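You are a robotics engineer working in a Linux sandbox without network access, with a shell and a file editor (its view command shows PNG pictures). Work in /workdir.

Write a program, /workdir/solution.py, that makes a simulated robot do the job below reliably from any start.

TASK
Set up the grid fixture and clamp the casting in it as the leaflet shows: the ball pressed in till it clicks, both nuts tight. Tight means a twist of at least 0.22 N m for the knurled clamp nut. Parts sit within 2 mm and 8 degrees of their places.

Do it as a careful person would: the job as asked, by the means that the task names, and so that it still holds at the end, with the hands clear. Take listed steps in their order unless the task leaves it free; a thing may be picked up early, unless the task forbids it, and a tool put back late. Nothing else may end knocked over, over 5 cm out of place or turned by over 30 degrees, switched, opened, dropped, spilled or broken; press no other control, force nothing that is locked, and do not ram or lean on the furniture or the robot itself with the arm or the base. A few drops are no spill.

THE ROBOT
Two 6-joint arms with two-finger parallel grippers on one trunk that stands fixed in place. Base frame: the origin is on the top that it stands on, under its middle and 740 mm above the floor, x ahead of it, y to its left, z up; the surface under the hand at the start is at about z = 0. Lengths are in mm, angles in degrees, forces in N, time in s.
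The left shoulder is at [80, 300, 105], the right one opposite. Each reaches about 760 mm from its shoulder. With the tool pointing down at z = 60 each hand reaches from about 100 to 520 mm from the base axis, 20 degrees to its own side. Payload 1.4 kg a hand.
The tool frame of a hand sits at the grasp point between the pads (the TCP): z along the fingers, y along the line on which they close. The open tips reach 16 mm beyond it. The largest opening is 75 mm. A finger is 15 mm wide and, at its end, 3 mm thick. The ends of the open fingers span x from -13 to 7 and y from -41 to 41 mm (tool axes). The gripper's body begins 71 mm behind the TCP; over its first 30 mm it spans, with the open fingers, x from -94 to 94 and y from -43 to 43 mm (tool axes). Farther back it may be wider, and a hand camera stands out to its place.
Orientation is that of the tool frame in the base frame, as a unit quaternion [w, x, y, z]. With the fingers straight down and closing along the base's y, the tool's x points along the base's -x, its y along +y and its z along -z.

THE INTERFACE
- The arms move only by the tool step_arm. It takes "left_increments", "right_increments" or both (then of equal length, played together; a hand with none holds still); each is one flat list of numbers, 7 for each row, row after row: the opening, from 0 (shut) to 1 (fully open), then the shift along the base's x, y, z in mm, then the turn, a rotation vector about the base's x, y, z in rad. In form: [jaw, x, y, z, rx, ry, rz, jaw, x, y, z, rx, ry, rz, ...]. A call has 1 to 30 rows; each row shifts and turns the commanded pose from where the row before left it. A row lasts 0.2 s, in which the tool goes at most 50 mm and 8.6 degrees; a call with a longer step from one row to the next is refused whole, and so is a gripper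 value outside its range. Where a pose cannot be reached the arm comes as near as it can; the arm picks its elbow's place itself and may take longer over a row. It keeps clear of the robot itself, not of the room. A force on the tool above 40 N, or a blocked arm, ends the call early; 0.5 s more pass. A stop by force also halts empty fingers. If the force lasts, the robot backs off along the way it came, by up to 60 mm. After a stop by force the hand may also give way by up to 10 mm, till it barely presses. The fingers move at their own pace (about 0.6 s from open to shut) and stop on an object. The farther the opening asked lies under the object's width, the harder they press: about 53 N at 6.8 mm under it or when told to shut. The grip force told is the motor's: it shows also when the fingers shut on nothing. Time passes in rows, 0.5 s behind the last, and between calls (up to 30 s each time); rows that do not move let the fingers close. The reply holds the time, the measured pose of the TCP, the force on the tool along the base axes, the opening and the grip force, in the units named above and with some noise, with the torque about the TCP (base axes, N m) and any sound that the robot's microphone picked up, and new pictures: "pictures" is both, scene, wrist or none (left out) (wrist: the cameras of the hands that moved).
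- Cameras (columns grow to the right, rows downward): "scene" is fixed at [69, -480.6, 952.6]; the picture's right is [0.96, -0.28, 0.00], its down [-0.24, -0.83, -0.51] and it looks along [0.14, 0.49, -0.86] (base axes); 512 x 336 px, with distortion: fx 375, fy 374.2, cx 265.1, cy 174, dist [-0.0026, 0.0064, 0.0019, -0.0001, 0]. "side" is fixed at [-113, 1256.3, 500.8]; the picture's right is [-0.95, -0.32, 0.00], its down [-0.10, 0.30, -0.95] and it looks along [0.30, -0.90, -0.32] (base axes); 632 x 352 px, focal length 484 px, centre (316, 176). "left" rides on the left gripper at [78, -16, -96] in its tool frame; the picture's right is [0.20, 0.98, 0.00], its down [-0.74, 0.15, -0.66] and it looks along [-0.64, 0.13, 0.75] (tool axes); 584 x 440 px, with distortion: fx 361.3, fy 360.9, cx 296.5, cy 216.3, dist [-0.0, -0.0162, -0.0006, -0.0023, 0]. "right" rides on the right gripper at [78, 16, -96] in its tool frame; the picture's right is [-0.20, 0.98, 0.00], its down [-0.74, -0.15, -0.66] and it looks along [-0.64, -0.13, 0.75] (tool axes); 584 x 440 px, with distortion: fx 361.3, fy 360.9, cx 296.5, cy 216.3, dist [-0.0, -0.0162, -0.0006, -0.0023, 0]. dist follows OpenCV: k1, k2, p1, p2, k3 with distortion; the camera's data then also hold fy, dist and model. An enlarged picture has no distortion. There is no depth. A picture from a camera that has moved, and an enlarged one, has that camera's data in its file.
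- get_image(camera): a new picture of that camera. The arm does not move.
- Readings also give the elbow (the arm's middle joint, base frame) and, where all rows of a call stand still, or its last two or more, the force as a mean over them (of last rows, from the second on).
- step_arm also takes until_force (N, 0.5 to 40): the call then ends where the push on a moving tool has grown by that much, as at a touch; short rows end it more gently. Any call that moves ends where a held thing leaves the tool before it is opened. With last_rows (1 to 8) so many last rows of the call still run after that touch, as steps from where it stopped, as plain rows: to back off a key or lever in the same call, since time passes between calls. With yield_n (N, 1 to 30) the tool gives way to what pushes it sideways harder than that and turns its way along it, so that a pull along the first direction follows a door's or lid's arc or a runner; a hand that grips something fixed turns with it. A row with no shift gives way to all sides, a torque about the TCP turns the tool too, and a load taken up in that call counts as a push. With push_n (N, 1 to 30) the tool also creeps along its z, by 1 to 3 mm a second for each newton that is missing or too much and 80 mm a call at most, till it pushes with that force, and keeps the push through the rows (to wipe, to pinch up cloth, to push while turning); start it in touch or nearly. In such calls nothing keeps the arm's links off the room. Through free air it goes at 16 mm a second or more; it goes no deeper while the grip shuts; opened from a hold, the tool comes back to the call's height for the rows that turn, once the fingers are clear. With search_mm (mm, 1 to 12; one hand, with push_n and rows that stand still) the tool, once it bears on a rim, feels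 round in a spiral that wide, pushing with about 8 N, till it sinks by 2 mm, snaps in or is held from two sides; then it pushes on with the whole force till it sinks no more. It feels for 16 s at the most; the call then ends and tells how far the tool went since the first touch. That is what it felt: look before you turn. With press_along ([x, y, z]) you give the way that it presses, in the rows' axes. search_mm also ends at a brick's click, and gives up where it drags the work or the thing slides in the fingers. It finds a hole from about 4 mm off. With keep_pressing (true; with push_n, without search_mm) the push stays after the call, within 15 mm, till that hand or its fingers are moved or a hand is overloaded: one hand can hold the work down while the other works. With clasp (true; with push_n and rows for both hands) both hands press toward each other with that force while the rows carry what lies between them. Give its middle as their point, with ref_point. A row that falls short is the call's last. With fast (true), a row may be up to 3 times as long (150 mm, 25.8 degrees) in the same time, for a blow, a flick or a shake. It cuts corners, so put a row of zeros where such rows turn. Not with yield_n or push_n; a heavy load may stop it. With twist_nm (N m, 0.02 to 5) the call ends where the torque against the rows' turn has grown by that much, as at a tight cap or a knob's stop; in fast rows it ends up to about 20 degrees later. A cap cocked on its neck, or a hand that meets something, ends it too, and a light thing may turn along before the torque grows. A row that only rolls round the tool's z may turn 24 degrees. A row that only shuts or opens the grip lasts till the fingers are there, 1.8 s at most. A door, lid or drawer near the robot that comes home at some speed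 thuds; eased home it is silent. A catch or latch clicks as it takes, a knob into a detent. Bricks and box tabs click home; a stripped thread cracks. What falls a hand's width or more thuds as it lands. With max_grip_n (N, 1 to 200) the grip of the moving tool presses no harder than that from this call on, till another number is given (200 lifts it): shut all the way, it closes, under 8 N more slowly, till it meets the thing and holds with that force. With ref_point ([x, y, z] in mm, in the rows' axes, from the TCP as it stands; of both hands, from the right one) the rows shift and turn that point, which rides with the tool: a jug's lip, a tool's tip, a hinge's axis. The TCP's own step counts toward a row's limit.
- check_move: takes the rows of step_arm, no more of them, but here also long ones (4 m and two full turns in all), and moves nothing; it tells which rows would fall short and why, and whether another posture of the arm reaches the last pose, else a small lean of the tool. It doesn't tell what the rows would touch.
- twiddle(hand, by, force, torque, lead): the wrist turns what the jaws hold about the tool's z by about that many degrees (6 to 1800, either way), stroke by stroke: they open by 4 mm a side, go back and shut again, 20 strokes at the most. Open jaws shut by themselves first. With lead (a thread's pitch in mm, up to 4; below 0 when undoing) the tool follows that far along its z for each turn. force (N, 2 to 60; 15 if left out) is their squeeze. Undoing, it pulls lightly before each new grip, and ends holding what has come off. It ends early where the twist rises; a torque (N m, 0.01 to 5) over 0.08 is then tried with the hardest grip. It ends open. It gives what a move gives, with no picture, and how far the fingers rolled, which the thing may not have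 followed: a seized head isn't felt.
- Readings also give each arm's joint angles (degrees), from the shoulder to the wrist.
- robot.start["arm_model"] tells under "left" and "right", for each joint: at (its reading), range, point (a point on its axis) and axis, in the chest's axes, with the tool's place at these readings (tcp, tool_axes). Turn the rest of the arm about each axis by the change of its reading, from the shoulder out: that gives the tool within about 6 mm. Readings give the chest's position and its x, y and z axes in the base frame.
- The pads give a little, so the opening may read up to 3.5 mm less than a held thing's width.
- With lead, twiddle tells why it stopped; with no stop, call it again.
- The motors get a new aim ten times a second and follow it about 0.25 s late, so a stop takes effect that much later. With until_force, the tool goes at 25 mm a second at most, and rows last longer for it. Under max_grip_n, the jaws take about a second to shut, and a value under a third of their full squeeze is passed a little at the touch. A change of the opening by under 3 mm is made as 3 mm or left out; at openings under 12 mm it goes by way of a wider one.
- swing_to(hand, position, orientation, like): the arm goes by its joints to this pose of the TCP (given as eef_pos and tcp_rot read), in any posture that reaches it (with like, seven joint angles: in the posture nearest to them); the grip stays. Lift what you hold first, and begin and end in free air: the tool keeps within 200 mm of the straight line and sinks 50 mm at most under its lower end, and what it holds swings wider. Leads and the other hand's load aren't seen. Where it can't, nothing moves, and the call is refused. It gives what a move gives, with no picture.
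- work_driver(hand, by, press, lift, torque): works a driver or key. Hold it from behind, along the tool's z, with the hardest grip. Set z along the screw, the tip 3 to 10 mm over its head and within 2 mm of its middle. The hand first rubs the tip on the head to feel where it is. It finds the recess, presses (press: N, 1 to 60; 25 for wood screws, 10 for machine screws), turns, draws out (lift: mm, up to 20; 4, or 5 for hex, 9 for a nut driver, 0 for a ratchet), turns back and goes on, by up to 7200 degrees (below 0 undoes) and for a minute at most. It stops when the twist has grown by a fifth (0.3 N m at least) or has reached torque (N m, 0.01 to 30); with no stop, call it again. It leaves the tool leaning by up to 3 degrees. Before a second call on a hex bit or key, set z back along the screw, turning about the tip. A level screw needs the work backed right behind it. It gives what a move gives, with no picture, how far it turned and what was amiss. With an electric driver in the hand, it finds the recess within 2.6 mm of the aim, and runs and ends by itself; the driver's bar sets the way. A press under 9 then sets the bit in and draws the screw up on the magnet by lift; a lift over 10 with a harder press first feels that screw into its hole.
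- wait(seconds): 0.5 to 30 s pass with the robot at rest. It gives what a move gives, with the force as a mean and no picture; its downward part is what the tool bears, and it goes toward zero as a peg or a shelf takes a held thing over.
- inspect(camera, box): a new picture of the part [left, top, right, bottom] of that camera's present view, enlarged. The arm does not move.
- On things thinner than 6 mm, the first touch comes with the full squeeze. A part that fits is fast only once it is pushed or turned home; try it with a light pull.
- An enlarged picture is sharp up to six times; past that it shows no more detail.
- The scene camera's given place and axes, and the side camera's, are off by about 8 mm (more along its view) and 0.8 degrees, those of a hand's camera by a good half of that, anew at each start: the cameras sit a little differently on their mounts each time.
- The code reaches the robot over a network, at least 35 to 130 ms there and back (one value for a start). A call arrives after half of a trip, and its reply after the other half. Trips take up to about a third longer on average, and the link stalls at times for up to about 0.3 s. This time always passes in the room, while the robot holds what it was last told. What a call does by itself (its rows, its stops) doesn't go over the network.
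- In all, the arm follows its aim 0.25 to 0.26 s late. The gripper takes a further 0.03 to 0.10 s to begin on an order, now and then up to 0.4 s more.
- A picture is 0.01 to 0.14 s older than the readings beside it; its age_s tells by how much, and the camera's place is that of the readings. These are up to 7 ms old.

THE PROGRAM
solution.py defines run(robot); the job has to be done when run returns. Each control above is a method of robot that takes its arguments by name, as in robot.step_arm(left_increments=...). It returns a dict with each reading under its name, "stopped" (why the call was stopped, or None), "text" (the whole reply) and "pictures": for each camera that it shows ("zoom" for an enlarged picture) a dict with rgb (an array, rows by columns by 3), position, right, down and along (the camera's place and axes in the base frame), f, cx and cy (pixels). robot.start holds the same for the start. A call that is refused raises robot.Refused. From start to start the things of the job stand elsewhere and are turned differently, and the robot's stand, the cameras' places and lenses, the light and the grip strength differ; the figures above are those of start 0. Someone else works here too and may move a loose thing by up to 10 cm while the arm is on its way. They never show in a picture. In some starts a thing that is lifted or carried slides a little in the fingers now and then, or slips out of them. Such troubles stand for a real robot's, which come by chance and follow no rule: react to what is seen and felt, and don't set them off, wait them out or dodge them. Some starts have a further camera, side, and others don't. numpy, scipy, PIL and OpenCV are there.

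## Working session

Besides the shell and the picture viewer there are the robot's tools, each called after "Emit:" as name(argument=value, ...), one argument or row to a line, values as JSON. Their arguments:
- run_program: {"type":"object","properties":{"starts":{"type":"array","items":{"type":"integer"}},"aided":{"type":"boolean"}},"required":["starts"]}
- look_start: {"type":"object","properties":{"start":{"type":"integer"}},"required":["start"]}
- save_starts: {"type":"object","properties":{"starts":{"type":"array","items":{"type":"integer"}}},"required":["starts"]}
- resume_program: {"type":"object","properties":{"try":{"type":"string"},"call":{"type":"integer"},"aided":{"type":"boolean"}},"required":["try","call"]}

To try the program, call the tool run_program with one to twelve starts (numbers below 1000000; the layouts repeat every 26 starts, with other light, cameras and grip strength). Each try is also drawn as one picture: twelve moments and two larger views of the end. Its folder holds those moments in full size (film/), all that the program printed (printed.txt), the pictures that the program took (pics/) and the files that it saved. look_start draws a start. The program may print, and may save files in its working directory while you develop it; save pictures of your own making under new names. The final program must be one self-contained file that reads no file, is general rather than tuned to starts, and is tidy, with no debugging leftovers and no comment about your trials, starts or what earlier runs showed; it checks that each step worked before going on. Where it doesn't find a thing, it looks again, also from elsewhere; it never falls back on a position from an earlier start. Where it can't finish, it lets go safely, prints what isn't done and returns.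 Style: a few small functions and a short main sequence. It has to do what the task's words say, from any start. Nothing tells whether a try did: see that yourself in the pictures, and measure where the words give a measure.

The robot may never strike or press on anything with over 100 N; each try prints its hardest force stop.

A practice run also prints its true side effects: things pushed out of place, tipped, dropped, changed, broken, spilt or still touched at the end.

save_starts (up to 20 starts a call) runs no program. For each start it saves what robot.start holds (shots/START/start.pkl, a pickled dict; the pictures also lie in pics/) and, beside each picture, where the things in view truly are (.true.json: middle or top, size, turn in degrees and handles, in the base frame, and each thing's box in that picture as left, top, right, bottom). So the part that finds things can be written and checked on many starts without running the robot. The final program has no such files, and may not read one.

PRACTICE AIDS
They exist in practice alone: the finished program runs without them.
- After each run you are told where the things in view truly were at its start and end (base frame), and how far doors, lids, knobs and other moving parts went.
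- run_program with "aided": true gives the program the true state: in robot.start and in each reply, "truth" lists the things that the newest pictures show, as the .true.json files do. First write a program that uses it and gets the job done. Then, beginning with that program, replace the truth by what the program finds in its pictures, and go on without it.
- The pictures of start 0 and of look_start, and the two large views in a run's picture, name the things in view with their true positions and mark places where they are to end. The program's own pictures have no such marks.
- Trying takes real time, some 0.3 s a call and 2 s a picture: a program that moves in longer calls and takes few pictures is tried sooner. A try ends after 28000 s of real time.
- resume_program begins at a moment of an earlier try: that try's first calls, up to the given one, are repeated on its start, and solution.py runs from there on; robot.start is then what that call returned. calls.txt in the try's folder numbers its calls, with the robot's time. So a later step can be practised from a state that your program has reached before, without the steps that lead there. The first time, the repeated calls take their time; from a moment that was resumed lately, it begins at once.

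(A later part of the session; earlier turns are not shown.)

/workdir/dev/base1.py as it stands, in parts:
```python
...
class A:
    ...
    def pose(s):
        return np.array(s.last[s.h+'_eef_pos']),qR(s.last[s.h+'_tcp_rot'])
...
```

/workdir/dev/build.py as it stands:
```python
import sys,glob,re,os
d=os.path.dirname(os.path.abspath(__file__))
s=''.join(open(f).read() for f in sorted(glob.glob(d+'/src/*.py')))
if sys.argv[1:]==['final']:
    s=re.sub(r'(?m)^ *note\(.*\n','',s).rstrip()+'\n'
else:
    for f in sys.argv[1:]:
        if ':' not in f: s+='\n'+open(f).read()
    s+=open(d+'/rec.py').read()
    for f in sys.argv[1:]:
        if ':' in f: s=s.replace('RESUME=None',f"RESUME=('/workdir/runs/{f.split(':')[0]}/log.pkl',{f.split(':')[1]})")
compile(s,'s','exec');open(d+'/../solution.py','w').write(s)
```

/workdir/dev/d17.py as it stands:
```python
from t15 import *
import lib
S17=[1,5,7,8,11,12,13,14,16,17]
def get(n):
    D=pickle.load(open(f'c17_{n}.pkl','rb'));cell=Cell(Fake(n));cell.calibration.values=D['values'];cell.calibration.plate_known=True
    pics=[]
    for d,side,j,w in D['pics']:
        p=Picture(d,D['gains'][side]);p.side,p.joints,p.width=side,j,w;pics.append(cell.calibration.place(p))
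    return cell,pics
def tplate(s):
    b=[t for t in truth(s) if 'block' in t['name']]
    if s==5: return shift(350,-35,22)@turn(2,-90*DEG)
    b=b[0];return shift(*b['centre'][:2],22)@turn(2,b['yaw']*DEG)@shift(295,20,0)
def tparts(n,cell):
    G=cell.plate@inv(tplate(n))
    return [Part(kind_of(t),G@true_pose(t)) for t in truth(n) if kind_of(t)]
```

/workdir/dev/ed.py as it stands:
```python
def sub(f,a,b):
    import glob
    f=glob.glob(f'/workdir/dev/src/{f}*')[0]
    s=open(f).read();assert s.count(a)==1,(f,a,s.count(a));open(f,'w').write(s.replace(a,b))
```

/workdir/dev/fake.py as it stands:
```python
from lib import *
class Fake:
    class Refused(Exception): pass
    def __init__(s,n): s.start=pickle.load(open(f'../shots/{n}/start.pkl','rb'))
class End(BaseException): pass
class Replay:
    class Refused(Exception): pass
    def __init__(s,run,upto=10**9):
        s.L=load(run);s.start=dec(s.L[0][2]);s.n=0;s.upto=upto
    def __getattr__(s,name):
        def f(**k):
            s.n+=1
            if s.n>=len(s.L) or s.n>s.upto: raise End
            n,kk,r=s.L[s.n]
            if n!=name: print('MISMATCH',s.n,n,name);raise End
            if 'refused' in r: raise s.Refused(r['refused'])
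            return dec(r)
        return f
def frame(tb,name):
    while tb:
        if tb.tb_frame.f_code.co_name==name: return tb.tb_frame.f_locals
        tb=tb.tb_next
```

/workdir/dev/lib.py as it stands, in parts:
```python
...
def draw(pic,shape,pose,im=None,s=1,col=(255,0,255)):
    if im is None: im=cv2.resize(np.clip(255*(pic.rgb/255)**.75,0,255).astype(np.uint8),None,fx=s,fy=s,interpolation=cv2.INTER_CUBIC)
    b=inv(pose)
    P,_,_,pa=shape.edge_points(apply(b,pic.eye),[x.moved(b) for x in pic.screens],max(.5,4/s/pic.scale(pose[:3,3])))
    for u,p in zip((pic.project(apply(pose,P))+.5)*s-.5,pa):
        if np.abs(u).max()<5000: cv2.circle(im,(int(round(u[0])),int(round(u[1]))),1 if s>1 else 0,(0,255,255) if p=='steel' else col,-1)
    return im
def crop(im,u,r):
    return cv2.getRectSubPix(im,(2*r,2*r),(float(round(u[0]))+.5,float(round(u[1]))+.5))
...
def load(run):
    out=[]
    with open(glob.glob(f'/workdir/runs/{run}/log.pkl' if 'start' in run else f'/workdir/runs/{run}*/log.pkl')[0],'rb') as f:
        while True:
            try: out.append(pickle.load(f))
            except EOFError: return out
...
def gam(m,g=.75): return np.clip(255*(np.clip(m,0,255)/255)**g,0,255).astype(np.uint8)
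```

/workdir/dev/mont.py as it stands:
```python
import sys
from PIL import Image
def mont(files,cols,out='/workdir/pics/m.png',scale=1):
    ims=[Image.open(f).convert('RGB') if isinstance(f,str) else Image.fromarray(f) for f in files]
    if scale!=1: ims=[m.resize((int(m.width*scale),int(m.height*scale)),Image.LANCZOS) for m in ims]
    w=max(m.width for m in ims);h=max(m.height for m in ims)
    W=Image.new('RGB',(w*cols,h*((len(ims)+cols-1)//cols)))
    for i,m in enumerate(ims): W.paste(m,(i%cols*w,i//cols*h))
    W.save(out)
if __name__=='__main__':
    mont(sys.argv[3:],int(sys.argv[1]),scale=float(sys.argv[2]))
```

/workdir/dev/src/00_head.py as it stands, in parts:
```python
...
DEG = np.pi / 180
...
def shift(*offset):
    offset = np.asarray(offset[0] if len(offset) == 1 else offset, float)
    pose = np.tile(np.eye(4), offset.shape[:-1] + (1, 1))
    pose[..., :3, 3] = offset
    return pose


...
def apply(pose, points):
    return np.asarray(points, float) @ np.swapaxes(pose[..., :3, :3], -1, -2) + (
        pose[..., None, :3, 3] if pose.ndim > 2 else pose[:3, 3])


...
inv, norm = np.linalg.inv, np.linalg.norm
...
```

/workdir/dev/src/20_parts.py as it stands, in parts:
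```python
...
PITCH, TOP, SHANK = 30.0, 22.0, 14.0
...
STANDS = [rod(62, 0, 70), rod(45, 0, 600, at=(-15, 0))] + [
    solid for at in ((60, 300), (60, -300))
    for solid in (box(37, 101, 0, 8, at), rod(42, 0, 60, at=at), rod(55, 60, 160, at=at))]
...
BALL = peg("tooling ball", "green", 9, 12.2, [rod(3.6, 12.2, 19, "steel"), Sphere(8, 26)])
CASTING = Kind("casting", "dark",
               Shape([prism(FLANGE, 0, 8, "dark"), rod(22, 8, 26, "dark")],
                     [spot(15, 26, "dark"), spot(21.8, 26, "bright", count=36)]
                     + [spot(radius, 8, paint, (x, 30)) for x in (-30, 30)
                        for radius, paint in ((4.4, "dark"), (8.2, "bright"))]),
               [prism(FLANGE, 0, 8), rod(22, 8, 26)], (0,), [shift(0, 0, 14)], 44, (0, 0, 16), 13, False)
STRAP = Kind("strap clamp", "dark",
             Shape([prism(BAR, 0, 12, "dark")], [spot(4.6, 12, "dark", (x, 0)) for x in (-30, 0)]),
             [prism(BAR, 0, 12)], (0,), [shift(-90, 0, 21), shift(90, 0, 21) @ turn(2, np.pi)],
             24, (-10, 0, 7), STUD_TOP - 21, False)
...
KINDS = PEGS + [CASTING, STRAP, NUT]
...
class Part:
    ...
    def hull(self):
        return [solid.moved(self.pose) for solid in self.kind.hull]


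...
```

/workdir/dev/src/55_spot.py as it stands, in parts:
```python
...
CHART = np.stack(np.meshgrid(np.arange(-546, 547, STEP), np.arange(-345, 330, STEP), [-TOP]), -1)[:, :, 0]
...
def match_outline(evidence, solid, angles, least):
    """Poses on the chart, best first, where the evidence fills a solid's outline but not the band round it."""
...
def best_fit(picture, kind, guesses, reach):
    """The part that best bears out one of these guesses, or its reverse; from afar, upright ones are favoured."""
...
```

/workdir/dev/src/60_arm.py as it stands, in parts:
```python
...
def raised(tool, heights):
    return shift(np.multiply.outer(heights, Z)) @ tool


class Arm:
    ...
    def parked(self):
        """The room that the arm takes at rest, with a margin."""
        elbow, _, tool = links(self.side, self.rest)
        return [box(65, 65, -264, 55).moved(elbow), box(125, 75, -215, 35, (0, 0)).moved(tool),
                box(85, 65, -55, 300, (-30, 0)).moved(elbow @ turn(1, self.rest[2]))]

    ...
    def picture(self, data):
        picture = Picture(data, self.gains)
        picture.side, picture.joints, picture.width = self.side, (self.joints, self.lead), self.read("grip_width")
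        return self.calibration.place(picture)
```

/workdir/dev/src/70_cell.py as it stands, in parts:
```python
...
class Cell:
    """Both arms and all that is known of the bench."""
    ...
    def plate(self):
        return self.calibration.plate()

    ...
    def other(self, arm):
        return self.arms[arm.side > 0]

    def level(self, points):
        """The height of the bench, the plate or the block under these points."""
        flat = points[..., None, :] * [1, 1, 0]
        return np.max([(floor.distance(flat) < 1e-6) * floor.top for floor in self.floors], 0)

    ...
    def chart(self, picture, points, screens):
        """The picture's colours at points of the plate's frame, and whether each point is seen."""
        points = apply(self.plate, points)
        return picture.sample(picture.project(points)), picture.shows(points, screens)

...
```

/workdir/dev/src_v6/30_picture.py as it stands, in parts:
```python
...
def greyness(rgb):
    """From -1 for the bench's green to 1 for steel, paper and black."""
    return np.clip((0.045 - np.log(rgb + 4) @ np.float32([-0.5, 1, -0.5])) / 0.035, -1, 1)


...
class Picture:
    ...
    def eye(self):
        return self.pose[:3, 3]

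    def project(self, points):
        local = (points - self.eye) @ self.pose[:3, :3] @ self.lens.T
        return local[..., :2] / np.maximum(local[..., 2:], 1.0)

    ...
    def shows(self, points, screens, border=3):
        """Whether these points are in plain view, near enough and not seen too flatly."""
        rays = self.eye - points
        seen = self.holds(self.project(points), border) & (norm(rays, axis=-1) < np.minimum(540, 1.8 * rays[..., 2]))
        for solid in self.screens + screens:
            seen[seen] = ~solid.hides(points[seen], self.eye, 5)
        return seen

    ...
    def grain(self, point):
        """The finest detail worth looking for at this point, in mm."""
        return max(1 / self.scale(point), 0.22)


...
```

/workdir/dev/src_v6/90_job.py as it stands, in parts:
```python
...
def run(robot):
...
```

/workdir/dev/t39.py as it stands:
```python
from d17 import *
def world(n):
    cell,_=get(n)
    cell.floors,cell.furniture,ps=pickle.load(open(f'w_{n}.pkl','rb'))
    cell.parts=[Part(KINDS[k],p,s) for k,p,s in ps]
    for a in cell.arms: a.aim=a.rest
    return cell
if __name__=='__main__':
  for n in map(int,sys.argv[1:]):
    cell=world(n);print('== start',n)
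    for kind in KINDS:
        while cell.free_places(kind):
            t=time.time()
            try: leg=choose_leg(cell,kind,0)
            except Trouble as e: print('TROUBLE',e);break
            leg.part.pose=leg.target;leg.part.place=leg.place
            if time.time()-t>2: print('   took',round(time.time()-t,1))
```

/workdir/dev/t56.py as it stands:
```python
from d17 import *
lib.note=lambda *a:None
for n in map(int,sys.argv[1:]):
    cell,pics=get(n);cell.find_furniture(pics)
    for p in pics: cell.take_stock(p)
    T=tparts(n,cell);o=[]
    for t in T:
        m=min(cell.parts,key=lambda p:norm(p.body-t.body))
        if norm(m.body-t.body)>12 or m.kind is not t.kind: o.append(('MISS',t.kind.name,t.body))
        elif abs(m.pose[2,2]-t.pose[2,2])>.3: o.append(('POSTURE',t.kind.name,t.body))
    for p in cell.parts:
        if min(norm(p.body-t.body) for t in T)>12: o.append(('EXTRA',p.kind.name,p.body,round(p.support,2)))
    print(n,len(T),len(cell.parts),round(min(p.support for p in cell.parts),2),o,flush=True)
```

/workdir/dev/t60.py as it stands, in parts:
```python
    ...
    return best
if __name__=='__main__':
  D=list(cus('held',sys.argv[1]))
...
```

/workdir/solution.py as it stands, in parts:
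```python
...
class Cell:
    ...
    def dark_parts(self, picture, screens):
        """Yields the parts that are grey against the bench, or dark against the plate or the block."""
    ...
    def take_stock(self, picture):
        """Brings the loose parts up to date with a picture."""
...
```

View /workdir/pics/m.png

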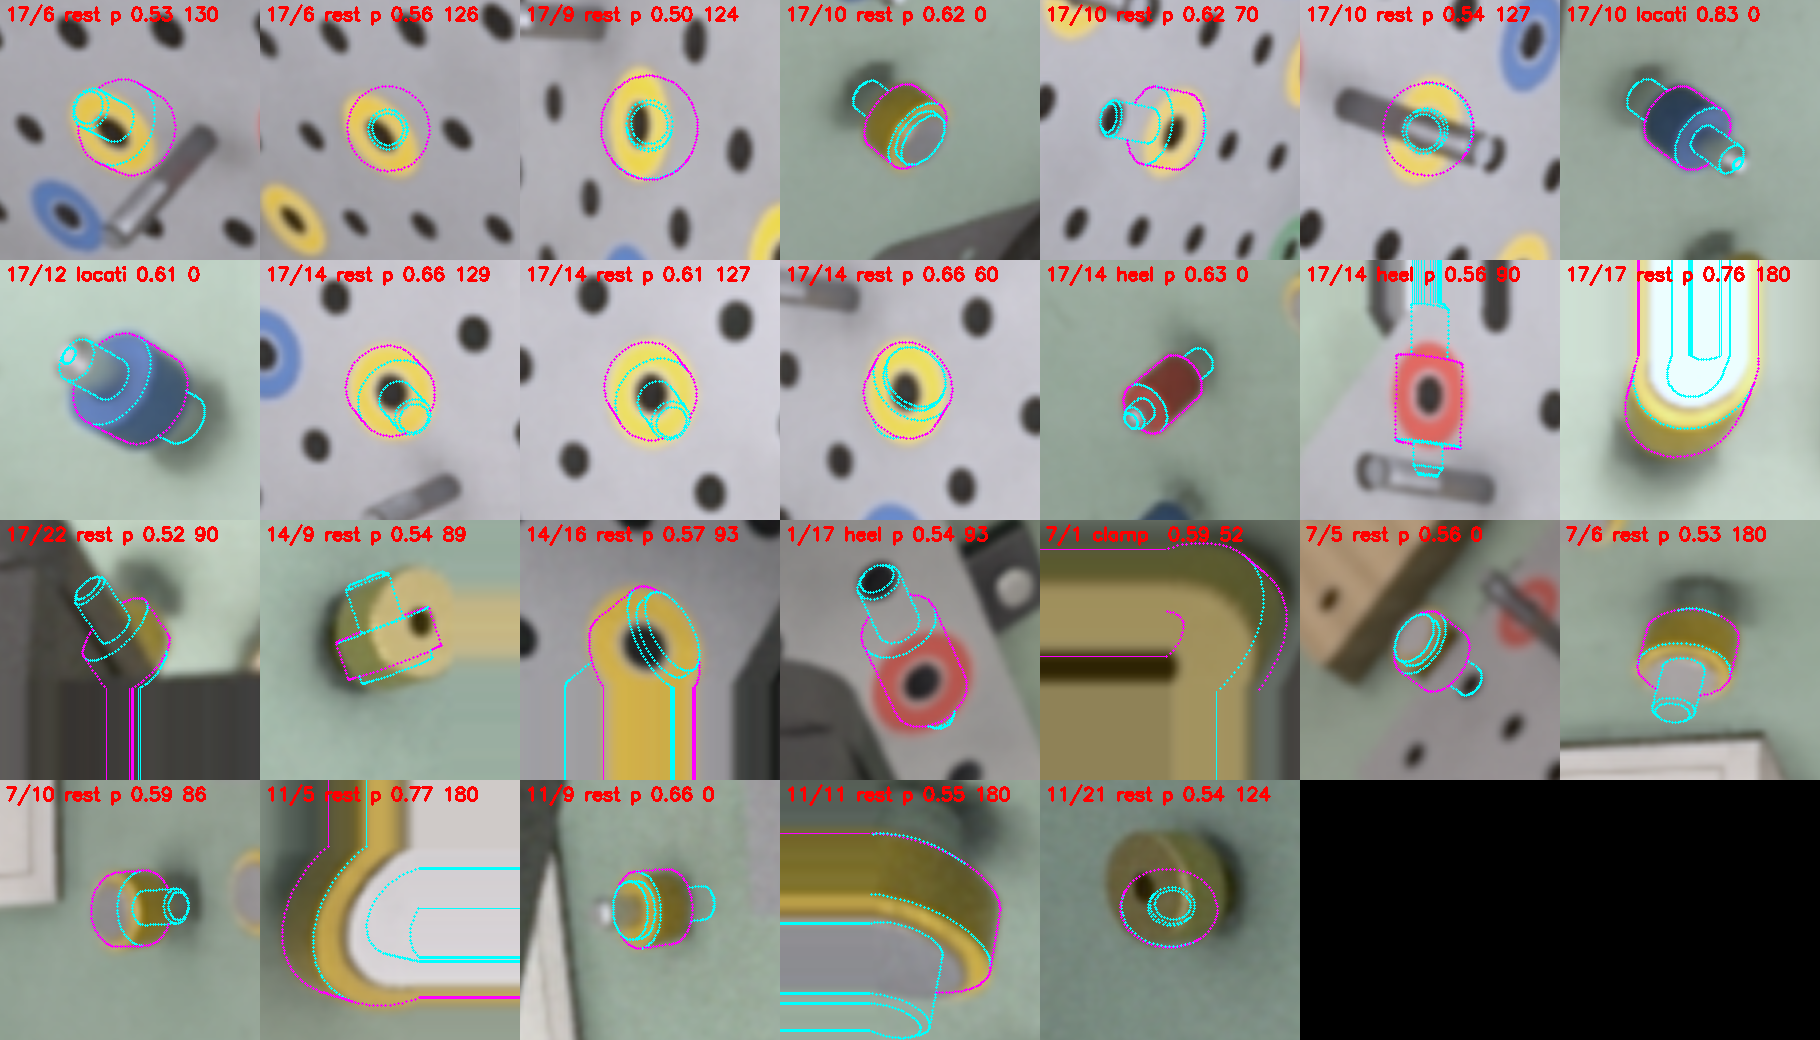

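```bash
cd /workdir/dev; export OMP_NUM_THREADS=1 OPENBLAS_NUM_THREADS=1; python3 - <<'E'
from ed import sub
sub('55','''        part = Part(kind, fit.pose, fit.support * fit.count / (fit.count + 2))
        odd = kind is not BALL and guess[2, 2] < 0.9 and picture.grain(guess[:3, 3]) > 0.3
        offers.append((part.support - 0.1 * odd, part))
    return max(offers, key=lambda offer: offer[0])[1]''','''        odd = kind is not BALL and guess[2, 2] < 0.9 and picture.grain(guess[:3, 3]) > 0.3
        parts.append(Part(kind, fit.pose, fit.support * fit.count / (fit.count + 2) - 0.1 * odd))
    return max(parts, key=lambda part: part.support)''')
sub('55','    offers = []\n','    parts = []\n')
E
(timeout 500 python3 t56.py 1 5 7 8 11 > o1.txt 2>&1 & timeout 500 python3 t56.py 12 13 14 16 17 > o2.txt 2>&1; wait); cat o1.txt o2.txt
```

```text
1 13 13 0.64 [('MISS', 'rest pad', array([431.91, 271.42,  11.  ])), ('EXTRA', 'rest pad', array([425.25, 281.5 ,  11.13]), np.float64(0.68))]
5 13 13 0.46 []
7 13 13 0.61 []
8 13 13 0.72 []
11 13 14 0.66 [('EXTRA', 'rest pad', array([473.51,  45.82,  20.93]), np.float64(0.66))]
12 13 13 0.65 []
13 13 13 0.64 []
14 13 12 0.66 [('MISS', 'strap clamp', array([ 391.47, -520.22,    7.  ]))]
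16 13 13 0.74 []
17 13 18 0.41 [('EXTRA', 'rest pad', array([ 144.28, -199.87,   21.22]), np.float64(0.43)), ('EXTRA', 'locating pin', array([ 203.23, -155.  ,   21.37]), np.float64(0.41)), ('EXTRA', 'rest pad', array([ 348.95, -188.48,   32.87]), np.float64(0.56)), ('EXTRA', 'rest pad', array([ 318.83, -249.75,   33.17]), np.float64(0.51)), ('EXTRA', 'rest pad', array([ 347.65, -308.97,   35.51]), np.float64(0.56))]
```

```bash
cd /workdir/dev; export OMP_NUM_THREADS=1 OPENBLAS_NUM_THREADS=1; cat > grab.py <<'E'
"""Replays a run and pickles the cell with the wide pictures taken between two calls: SRC=.. grab.py RUN from to"""
from fake import *
import lib,copy
name,a,b=sys.argv[1],int(sys.argv[2]),int(sys.argv[3])
lib.note=lambda *a:None
R=Replay(name,b);pics=[];O=lib.Cell.take_stock;C=[]
def ts(s,p):
    C[:]=[s]
    if R.n>=a: pics.append((R.n,p))
    return O(s,p)
lib.Cell.take_stock=ts
try: lib.run(R)
except End: pass
c=C[0]
pickle.dump(dict(values=c.calibration.values,floors=c.floors,furniture=c.furniture,pics=pics,start=R.start,
  parts=[(KINDS.index(p.kind),p.pose,p.support,[i for i,x in enumerate(p.kind.places) if x is p.place],p.done) for p in c.parts]),open(f'g_{name}.pkl','wb'))
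E
(SRC=src_v6 python3 grab.py 031_start16 550 760 > o1.txt 2>&1 &  SRC=src_v6 python3 grab.py 031_start17 173 335 > o2.txt 2>&1; wait); cat o1.txt o2.txt; ls -la g_*
```

```text
-rw-r--r-- 1 agent agent 123288341 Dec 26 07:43 g_031_start16.pkl
-rw-r--r-- 1 agent agent  98561140 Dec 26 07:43 g_031_start17.pkl
```

```bash
cd /workdir/dev; export OMP_NUM_THREADS=1 OPENBLAS_NUM_THREADS=1; cat > t65.py <<'E'
from fake import *
import lib
def getg(name):
    D=pickle.load(open(f'g_{name}.pkl','rb'))
    class R: start=D['start']
    c=Cell(R);c.calibration.values=D['values'];c.floors=D['floors'];c.furniture=D['furniture']
    c.parts=[Part(KINDS[k],pose,s,KINDS[k].places[pl[0]] if pl else None,done) for k,pose,s,pl,done in D['parts']]
    return c,D['pics']
if __name__=='__main__':
    c,pics=getg(sys.argv[1]);K=KINDS[int(sys.argv[2])];ims=[]
    at=np.array(sys.argv[3:6],float)
    for n,p in pics:
        screens = STANDS + c.furniture + c.floors[1:] + c.other(p).parked()+[solid for part in c.parts if part.seated for solid in part.hull]
        if not p.shows(at[None],STANDS,20): continue
        N=[x for x in (c.round_parts if K.round else c.dark_parts)(p,screens) if x.kind is K and norm(x.body-at)<50]
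        im=None;txt=str(n)
        for x in N: im=draw(p,K.shape,x.pose,im,s=2);txt+=f" {x.support:.2f} {np.arccos(x.pose[2,2])/DEG:.0f} z{x.pose[2,3]:.0f}"
        if im is None: im=draw(p,K.shape,shift(0,0,-5000),s=2) if 0 else cv2.resize(gam(p.rgb),None,fx=2,fy=2)
        im=crop(im,p.project(at)*2,200 if not K.round else 100);cv2.putText(im,txt,(5,20),0,.6,(255,0,0),2);ims.append(im)
    mont(ims[:18],6 if K.round else 4)
E
python3 t65.py 031_start17 0 444 -60 12; cp ../pics/m.png ../pics/m2.png; python3 t65.py 031_start16 4 412 -122 50
```

```text
(no output)
```

View /workdir/pics/m2.png

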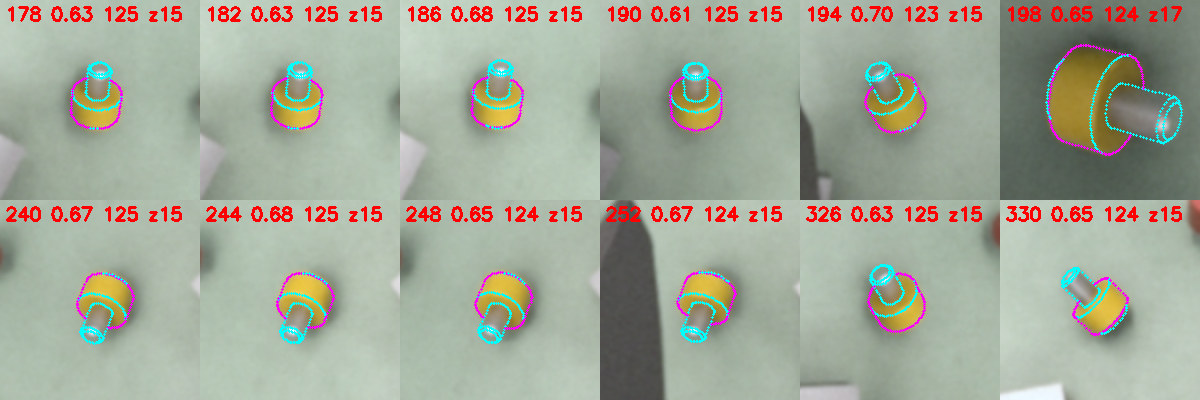

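View /workdir/pics/m.png

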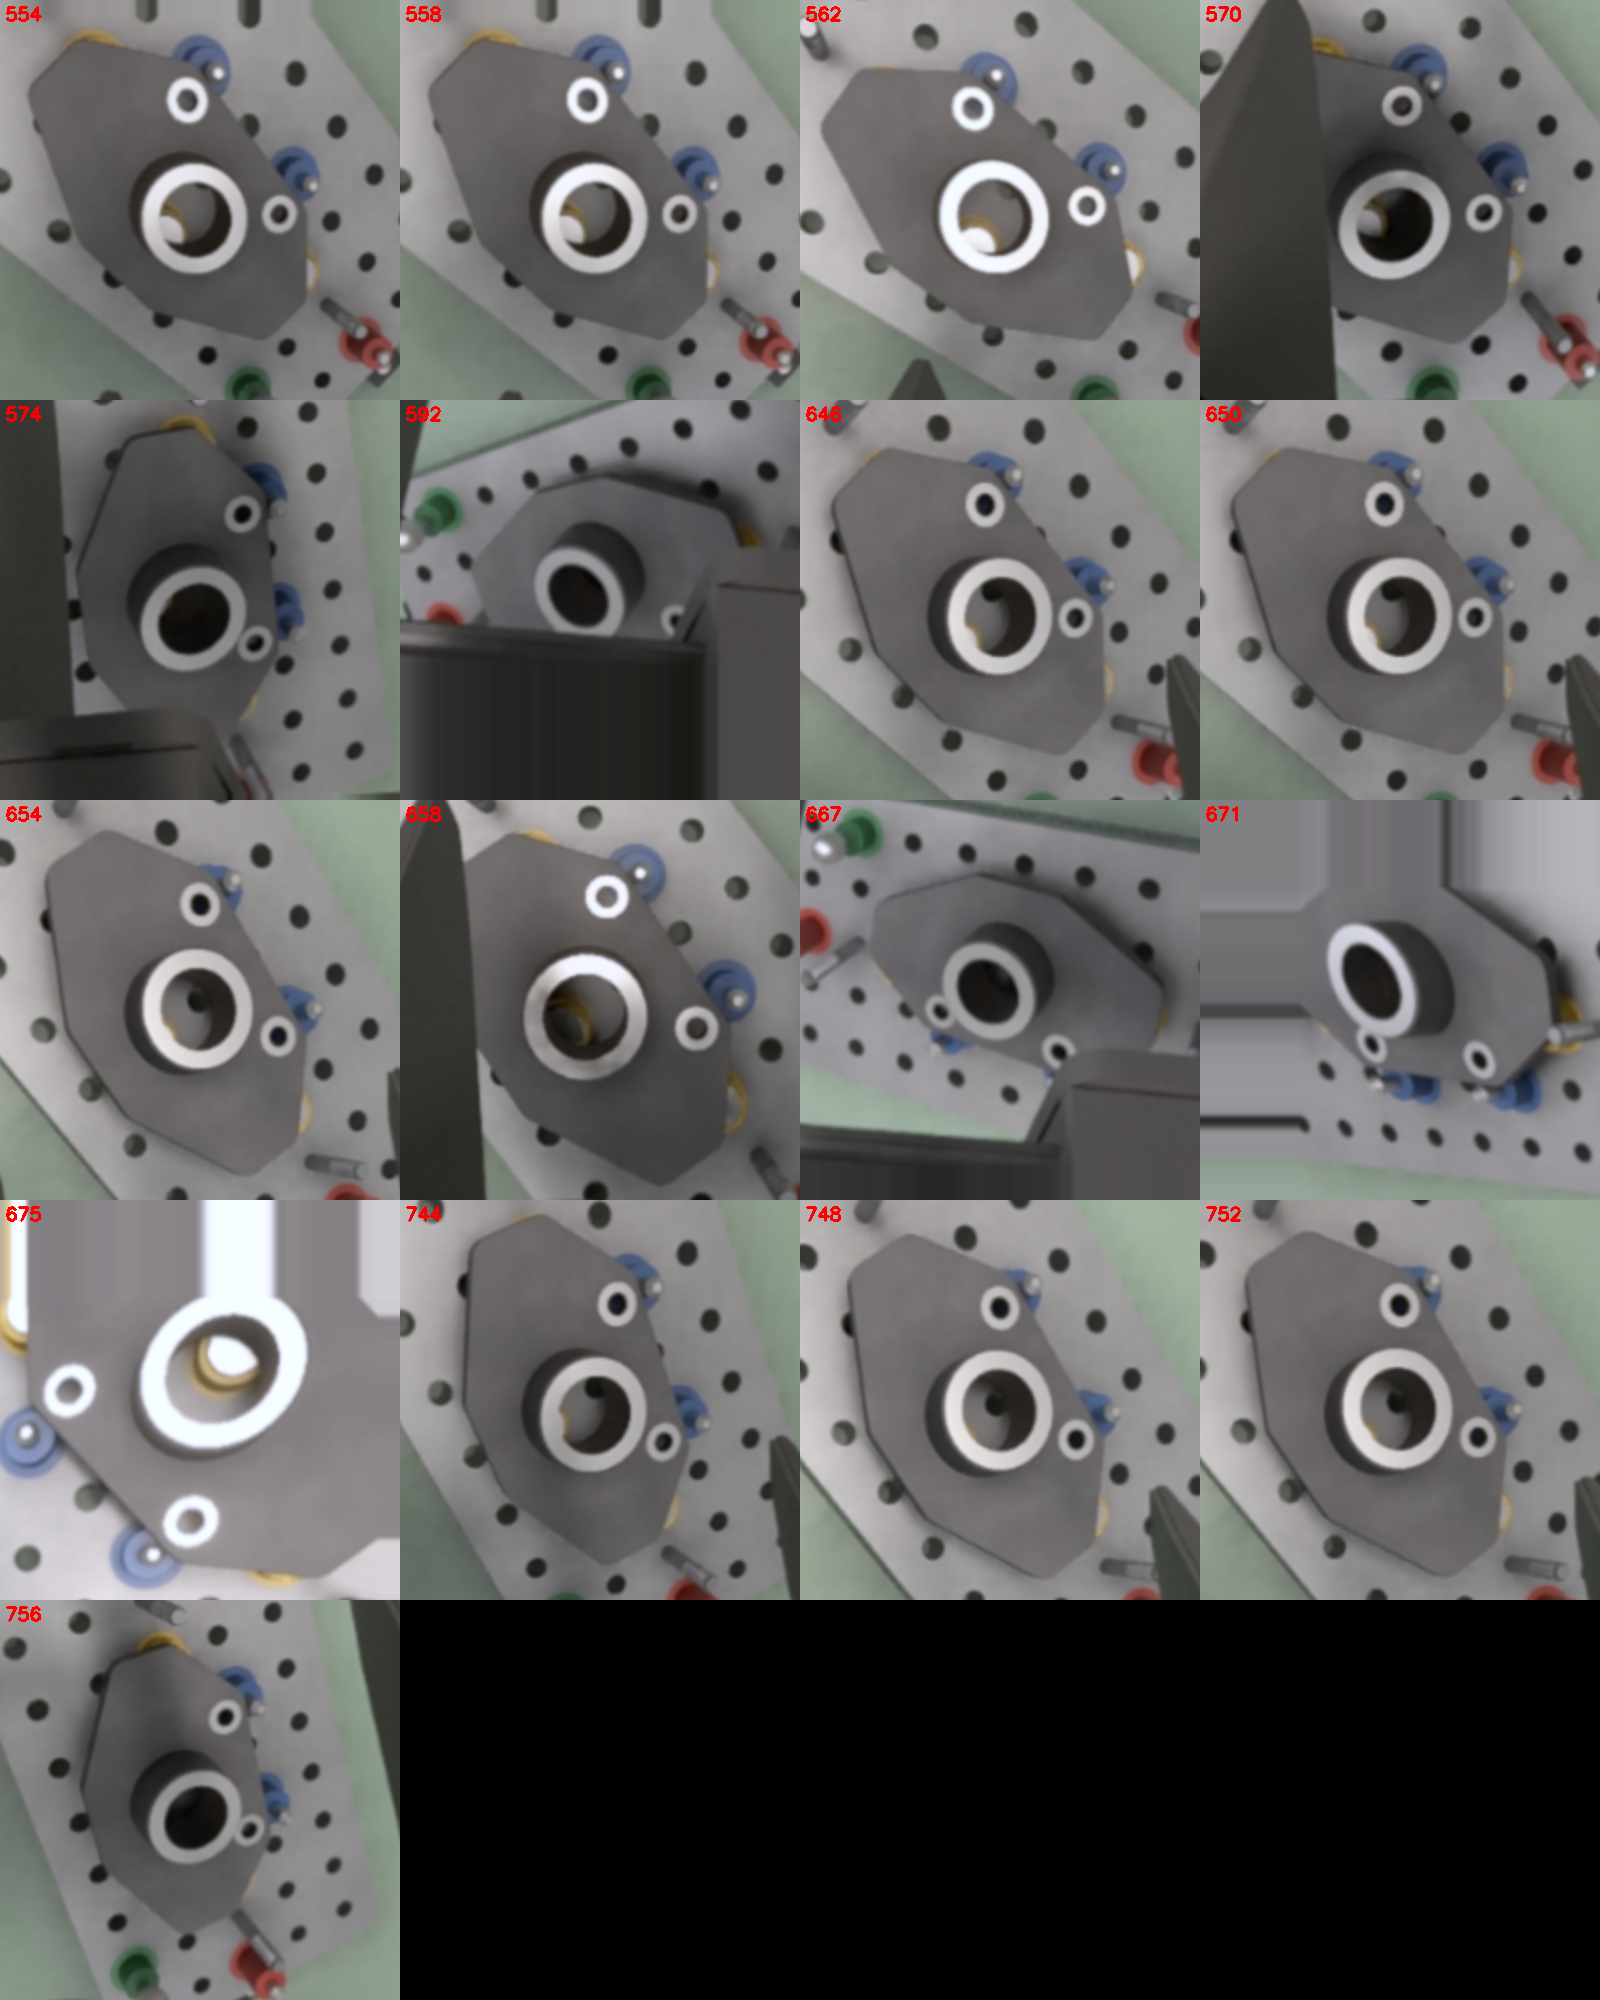

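```bash
cd /workdir/dev; export OMP_NUM_THREADS=1 OPENBLAS_NUM_THREADS=1; cat > t66.py <<'E'
from t65 import *
c,pics=getg('031_start16');at=np.array([412,-122,50.]);K=CASTING
for n,p in pics:
    screens = STANDS + c.furniture + c.floors[1:] + c.other(p).parked()+[solid for part in c.parts if part.seated for solid in part.hull]
    if not p.shows(at[None],STANDS,60): continue
    levels = c.level(apply(c.plate, CHART))
    colours, seen = c.chart(p, CHART + np.multiply.outer(levels + 10, Z), screens)
    value = colours.max(2)
    lightest = cv2.dilate(value * ((levels > 0) & seen), np.ones((31, 31)))
    dark = np.where(levels > 0, np.clip(6 - 10 * value / (lightest + 1), -1, 1), greyness(colours))
    o=[]
    for nm,dk in (('old',dark),('new',np.where(levels > 0, np.clip(7 - 10 * value / (lightest + 1), -1, 1), greyness(colours)))):
      for least in (.8,.6,.4,.2,.1):
        P=[x for x in c.plate@match_outline(seen*dk,K.hull[0],DEG*np.arange(0,180,10),least) if norm(x[:2,3]-at[:2])<60]
        if P:
            pose=P[0];slides=(p.eye-pose[:3,3])/p.eye[2]
            f=best_fit(p,K,[shift(h*slides)@raised(pose,22) for h in (0,14,21,28)],7)
            o.append((nm,least,(inv(c.plate)@pose)[:2,3],round(f.support,2),(inv(c.plate)@f.pose)[:3,3]));break
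    print(n,o)
E
python3 t66.py
```

```text
554 [('old', 0.6, array([ 12., -45.]), np.float64(0.09), array([  3.63, -43.04,  12.99])), ('new', 0.6, array([ 12., -48.]), np.float64(0.09), array([  3.22, -45.53,  31.31]))]
558 [('old', 0.6, array([ 12., -45.]), np.float64(0.09), array([  3.81, -43.13,  14.58])), ('new', 0.6, array([ 12., -48.]), np.float64(0.1), array([  3.57, -45.26,  31.15]))]
562 [('old', 0.6, array([51., -6.]), np.float64(0.11), array([44.66, -7.77, 30.56])), ('new', 0.6, array([54., -9.]), np.float64(0.11), array([ 46.69, -16.33,  27.44]))]
570 [('old', 0.6, array([36.,  3.]), np.float64(0.14), array([32.56,  2.11, 13.02])), ('new', 0.6, array([15., 21.]), np.float64(0.13), array([ 8.97, 18.09, 10.89]))]
574 [('old', 0.6, array([-45.,   0.]), np.float64(0.12), array([-59.29,  -7.91,  25.53])), ('new', 0.6, array([-33.,   0.]), np.float64(0.1), array([-40.2 ,  -5.79,  20.91]))]
646 [('old', 0.6, array([  3., -27.]), np.float64(0.16), array([ -4.22, -27.19,  28.27])), ('new', 0.6, array([ 15., -42.]), np.float64(0.09), array([  7.41, -46.37,  14.51]))]
650 [('old', 0.6, array([  3., -27.]), np.float64(0.16), array([ -4.06, -28.02,  17.25])), ('new', 0.6, array([ 15., -42.]), np.float64(0.09), array([  7.53, -46.33,  14.37]))]
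654 [('old', 0.8, array([ -0., -21.]), np.float64(0.71), array([ -2.65, -17.71,  15.28])), ('new', 0.6, array([ -0., -27.]), np.float64(0.14), array([ -1.77, -30.69,  27.49]))]
658 [('old', 0.6, array([36., 18.]), np.float64(0.14), array([34.34, 14.16, 26.65])), ('new', 0.6, array([-27.,  18.]), np.float64(0.11), array([-28.38,  16.06,  12.33]))]
667 [('old', 0.6, array([ -3., -24.]), np.float64(0.19), array([ -8.58, -28.96,  17.98])), ('new', 0.8, array([ -3., -27.]), np.float64(0.16), array([-11.93, -35.7 ,  27.98]))]
744 [('old', 0.6, array([ -0., -21.]), np.float64(0.71), array([ -2.88, -18.02,  13.66])), ('new', 0.6, array([ 12., -39.]), np.float64(0.1), array([  4.41, -40.11,  20.21]))]
748 [('old', 0.8, array([ -3., -18.]), np.float64(0.73), array([ -2.25, -17.93,  14.53])), ('new', 0.6, array([ -0., -27.]), np.float64(0.14), array([ -1.5 , -32.14,  28.38]))]
752 [('old', 0.8, array([ -3., -18.]), np.float64(0.42), array([ -3.24, -20.52,  17.02])), ('new', 0.6, array([ -0., -27.]), np.float64(0.14), array([ -1.69, -31.22,  27.21]))]
756 [('old', 0.8, array([ -0., -21.]), np.float64(0.69), array([ -4.97, -17.77,  14.9 ])), ('new', 0.6, array([  9., -24.]), np.float64(0.26), array([  7.38, -16.38,   0.26]))]
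```

```bash
cd /workdir/dev; export OMP_NUM_THREADS=1 OPENBLAS_NUM_THREADS=1; python3 - <<'E'
from ed import sub
sub('70','''        for kind in (CASTING, STRAP):
            for pose in self.plate @ match_outline(seen * dark, kind.hull[0], DEG * np.arange(0, 180, 10), 0.9):
                level = self.level(pose[:3, 3])
                perches = [0, 14, 21, 28] if level == TOP else [0]
                slides = (picture.eye - pose[:3, 3]) / picture.eye[2]
                yield best_fit(picture, kind, [shift(height * slides) @ raised(pose, level) for height in perches], 7)
''','''        angles, least = DEG * np.arange(0, 180, 10), np.where(levels == TOP, 0.6, 0.9)
        for kind in (CASTING, STRAP):
            for pose in self.plate @ match_outline(seen * dark, kind.hull[0], angles, least):
                level, ray = self.level(pose[:3, 3]), (picture.eye - pose[:3, 3]) / picture.eye[2]
                perches = [0, 14, 25] if level == TOP else [0]  # on the plate, it may lie on other parts
                yield best_fit(picture, kind, [shift(height * ray) @ raised(pose, level) for height in perches], 7)
''')
E
python3 t65.py 031_start16 4 412 -122 50; (time timeout 500 python3 t56.py 1 5 7 8 11 > o1.txt 2>&1 & timeout 500 python3 t56.py 12 13 14 16 17 > o2.txt 2>&1; wait); cat o1.txt o2.txt
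```

```text
1 13 13 0.64 [('MISS', 'rest pad', array([431.91, 271.42,  11.  ])), ('EXTRA', 'rest pad', array([425.25, 281.5 ,  11.13]), np.float64(0.68))]
5 13 13 0.46 []
7 13 13 0.61 []
8 13 13 0.72 []
11 13 14 0.66 [('EXTRA', 'rest pad', array([473.51,  45.82,  20.93]), np.float64(0.66))]
12 13 13 0.65 []
13 13 13 0.64 []
14 13 12 0.66 [('MISS', 'strap clamp', array([ 391.47, -520.22,    7.  ]))]
16 13 14 0.67 [('EXTRA', 'strap clamp', array([ 422.2 , -148.15,   59.13]), np.float64(0.67))]
17 13 18 0.41 [('EXTRA', 'rest pad', array([ 144.28, -199.87,   21.22]), np.float64(0.43)), ('EXTRA', 'locating pin', array([ 203.23, -155.  ,   21.37]), np.float64(0.41)), ('EXTRA', 'rest pad', array([ 348.95, -188.48,   32.87]), np.float64(0.56)), ('EXTRA', 'rest pad', array([ 318.83, -249.75,   33.17]), np.float64(0.51)), ('EXTRA', 'rest pad', array([ 347.65, -308.97,   35.51]), np.float64(0.56))]
real	3m29.274s
user	3m27.075s
sys	0m0.293s
```

View /workdir/pics/m.png

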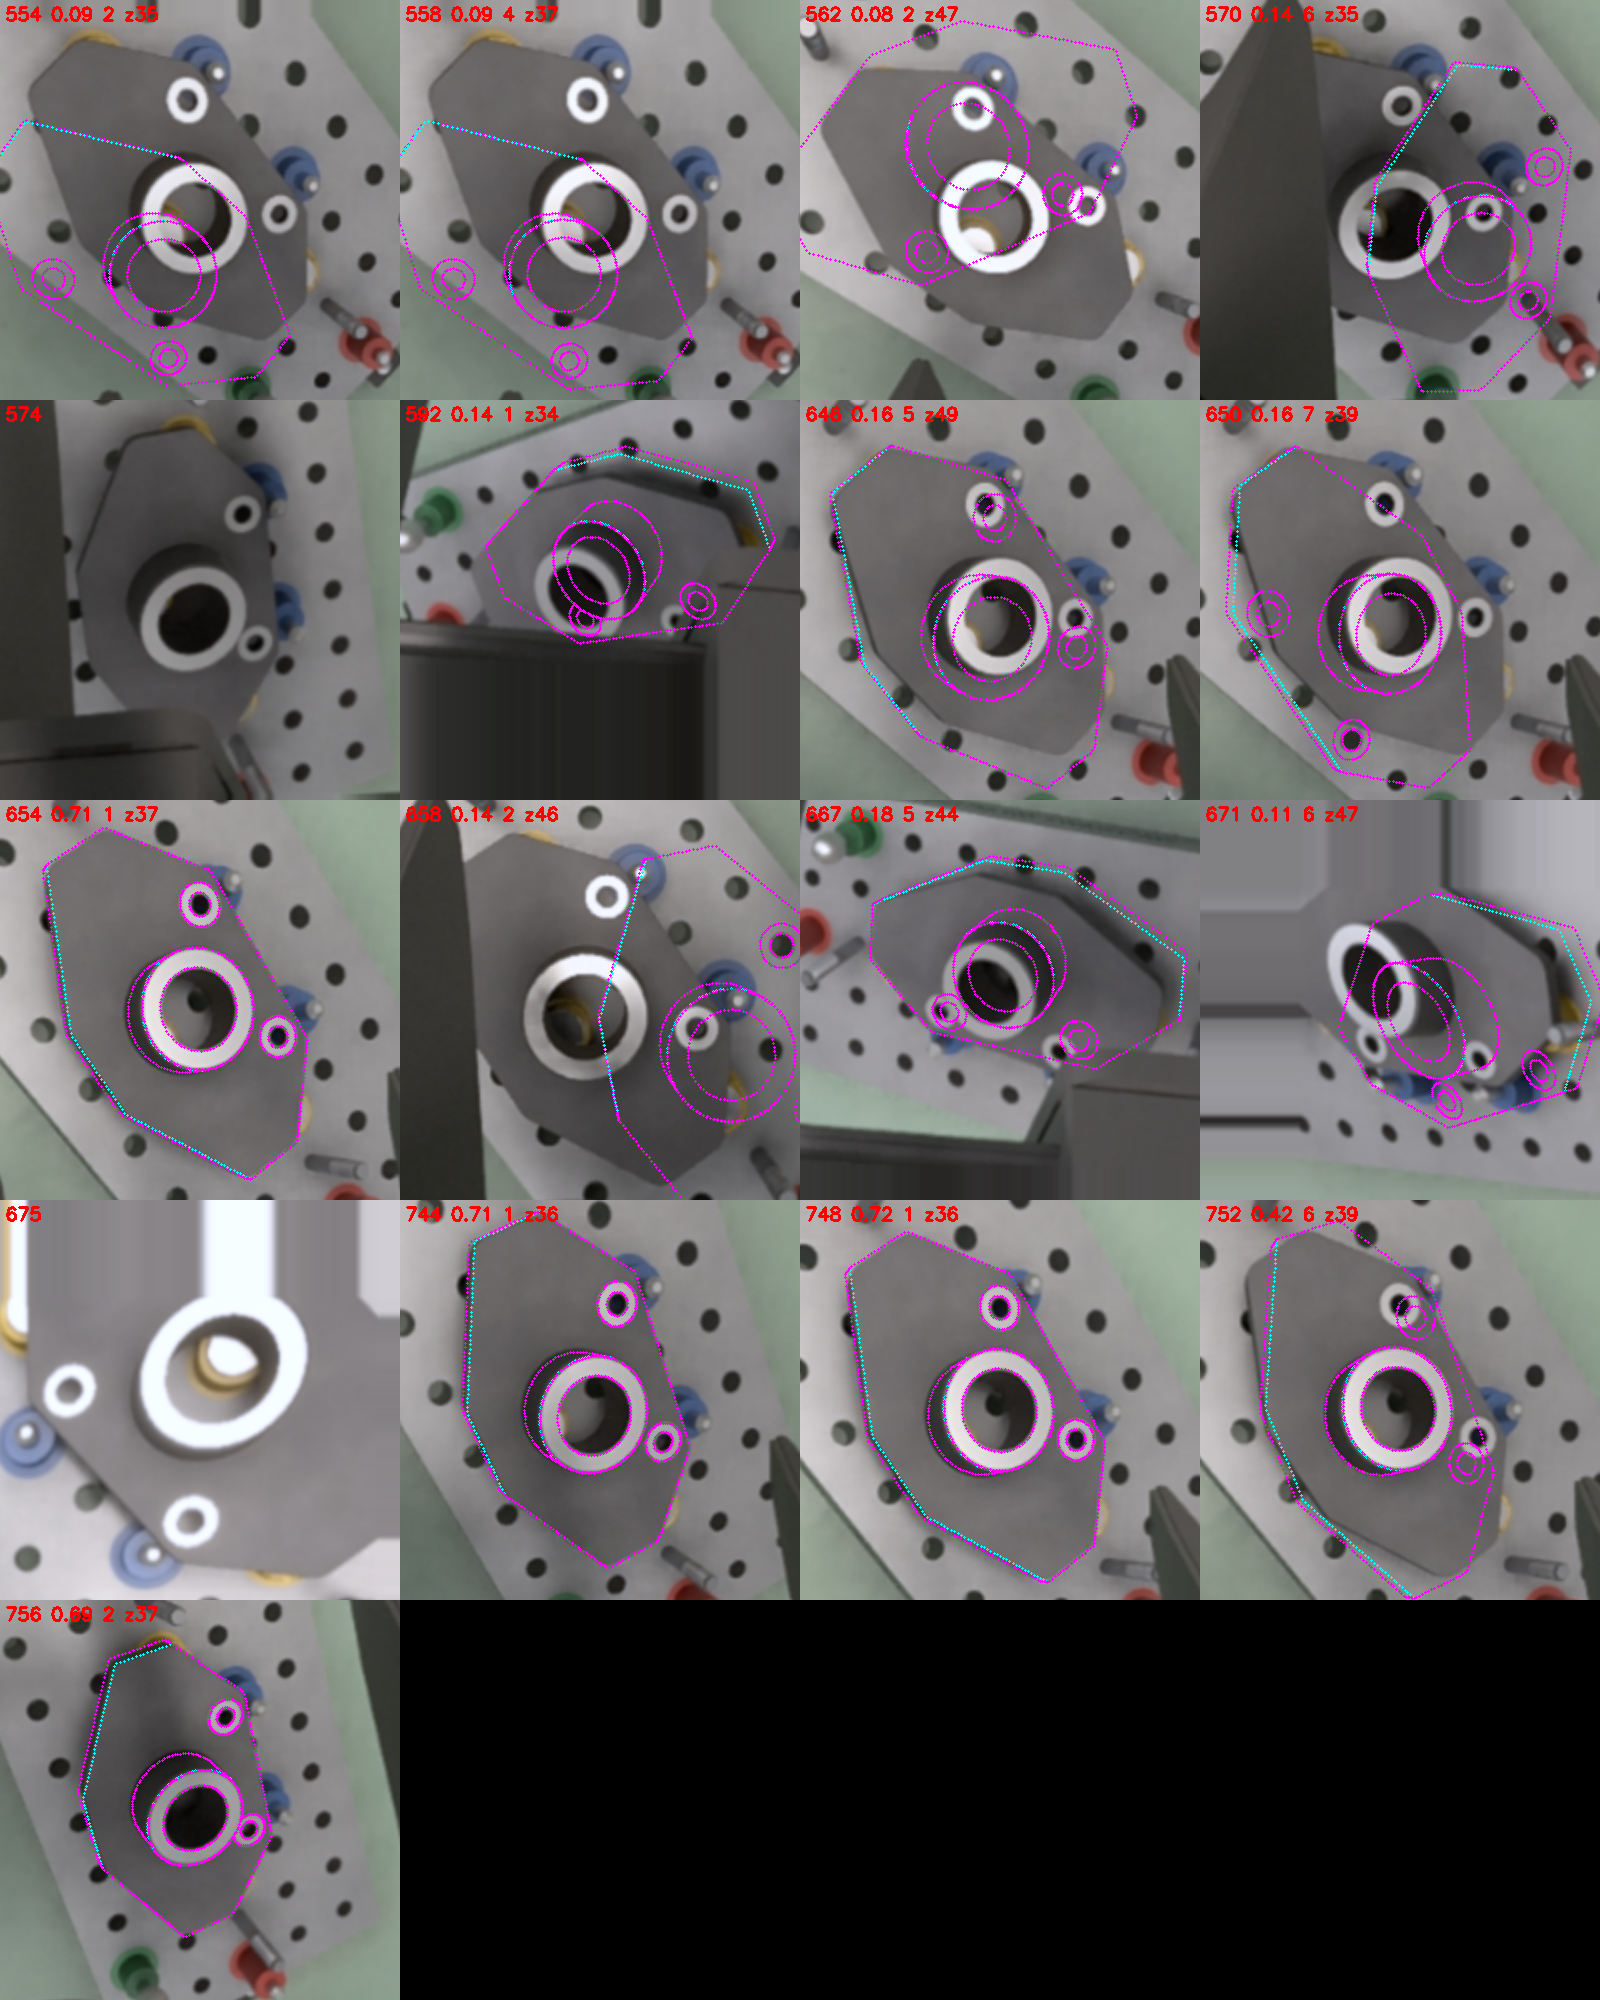

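```bash
cd /workdir/dev; export OMP_NUM_THREADS=1 OPENBLAS_NUM_THREADS=1; python3 - <<'E'
from ed import sub
sub('70','''    def dark_parts(self, picture, screens):
        """Yields the parts that are grey against the bench, or dark against the plate or the block."""''','''    def dark_parts(self, picture, screens, lost):
        """Yields the parts that are grey against the bench, or dark against the plate or the block.

        One of the kind that is lost may also lie on top of what is on the plate.
        """''')
sub('70','''        angles, least = DEG * np.arange(0, 180, 10), np.where(levels == TOP, 0.6, 0.9)
        for kind in (CASTING, STRAP):
            for pose in self.plate @ match_outline(seen * dark, kind.hull[0], angles, least):
                level, ray = self.level(pose[:3, 3]), (picture.eye - pose[:3, 3]) / picture.eye[2]
                perches = [0, 14, 25] if level == TOP else [0]  # on the plate, it may lie on other parts
                yield best_fit(picture, kind, [shift(height * ray) @ raised(pose, level) for height in perches], 7)
''','''        for kind in (CASTING, STRAP):
            least = 0.9 - 0.3 * (kind is lost) * (levels == TOP)
            for pose in self.plate @ match_outline(seen * dark, kind.hull[0], DEG * np.arange(0, 180, 10), least):
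                level, ray = self.level(pose[:3, 3]), (picture.eye - pose[:3, 3]) / picture.eye[2]
                heights = [0, 14, 25] if kind is lost and level == TOP else [0]
                yield best_fit(picture, kind, [shift(height * ray) @ raised(pose, level) for height in heights], 7)
''')
sub('70','def take_stock(self, picture):','def take_stock(self, picture, lost=None):')
sub('70','*self.dark_parts(picture, screens)]','*self.dark_parts(picture, screens, lost)]')
sub('70','''(picture := next(pictures, None)):
            self.take_stock(picture)''','''(picture := next(pictures, None)):
            self.take_stock(picture, kind)''')
E
sed -i 's/(c.round_parts if K.round else c.dark_parts)(p,screens)/(c.round_parts(p,screens) if K.round else c.dark_parts(p,screens,K))/' t65.py
cp -r src src_v7; python3 build.py; python3 -m pyflakes ../solution.py 2>/dev/null | head; cat t43.py | head -50
```

```text
from t39 import *
lib.Cell.admits=lambda *a:True
for n in map(int,sys.argv[1:]):
    cell=world(n);o=[]
    cell.furniture[1]=PLATE.solids[1].moved(cell.plate);lib.note=lambda *a:None
    for kind in KINDS:
        while cell.free_places(kind):
            try: leg=choose_leg(cell,kind,0)
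            except Trouble as e: o.append('TROUBLE');break
            o.append(f"{kind.name.split()[-1]}:{leg.arm.name[0]}{leg.cost:.0f}"+('>' if leg.place is None else ''))
            leg.part.pose=leg.target;leg.part.place=leg.place
            if kind is NUT:
                a,g=best_stroke(cell,leg.part);o.append(f"[{a.name[0]}{len(g)}/{np.arccos(-g[0,2,2])/DEG:.0f}]")
    print(n,*o,flush=True)
```

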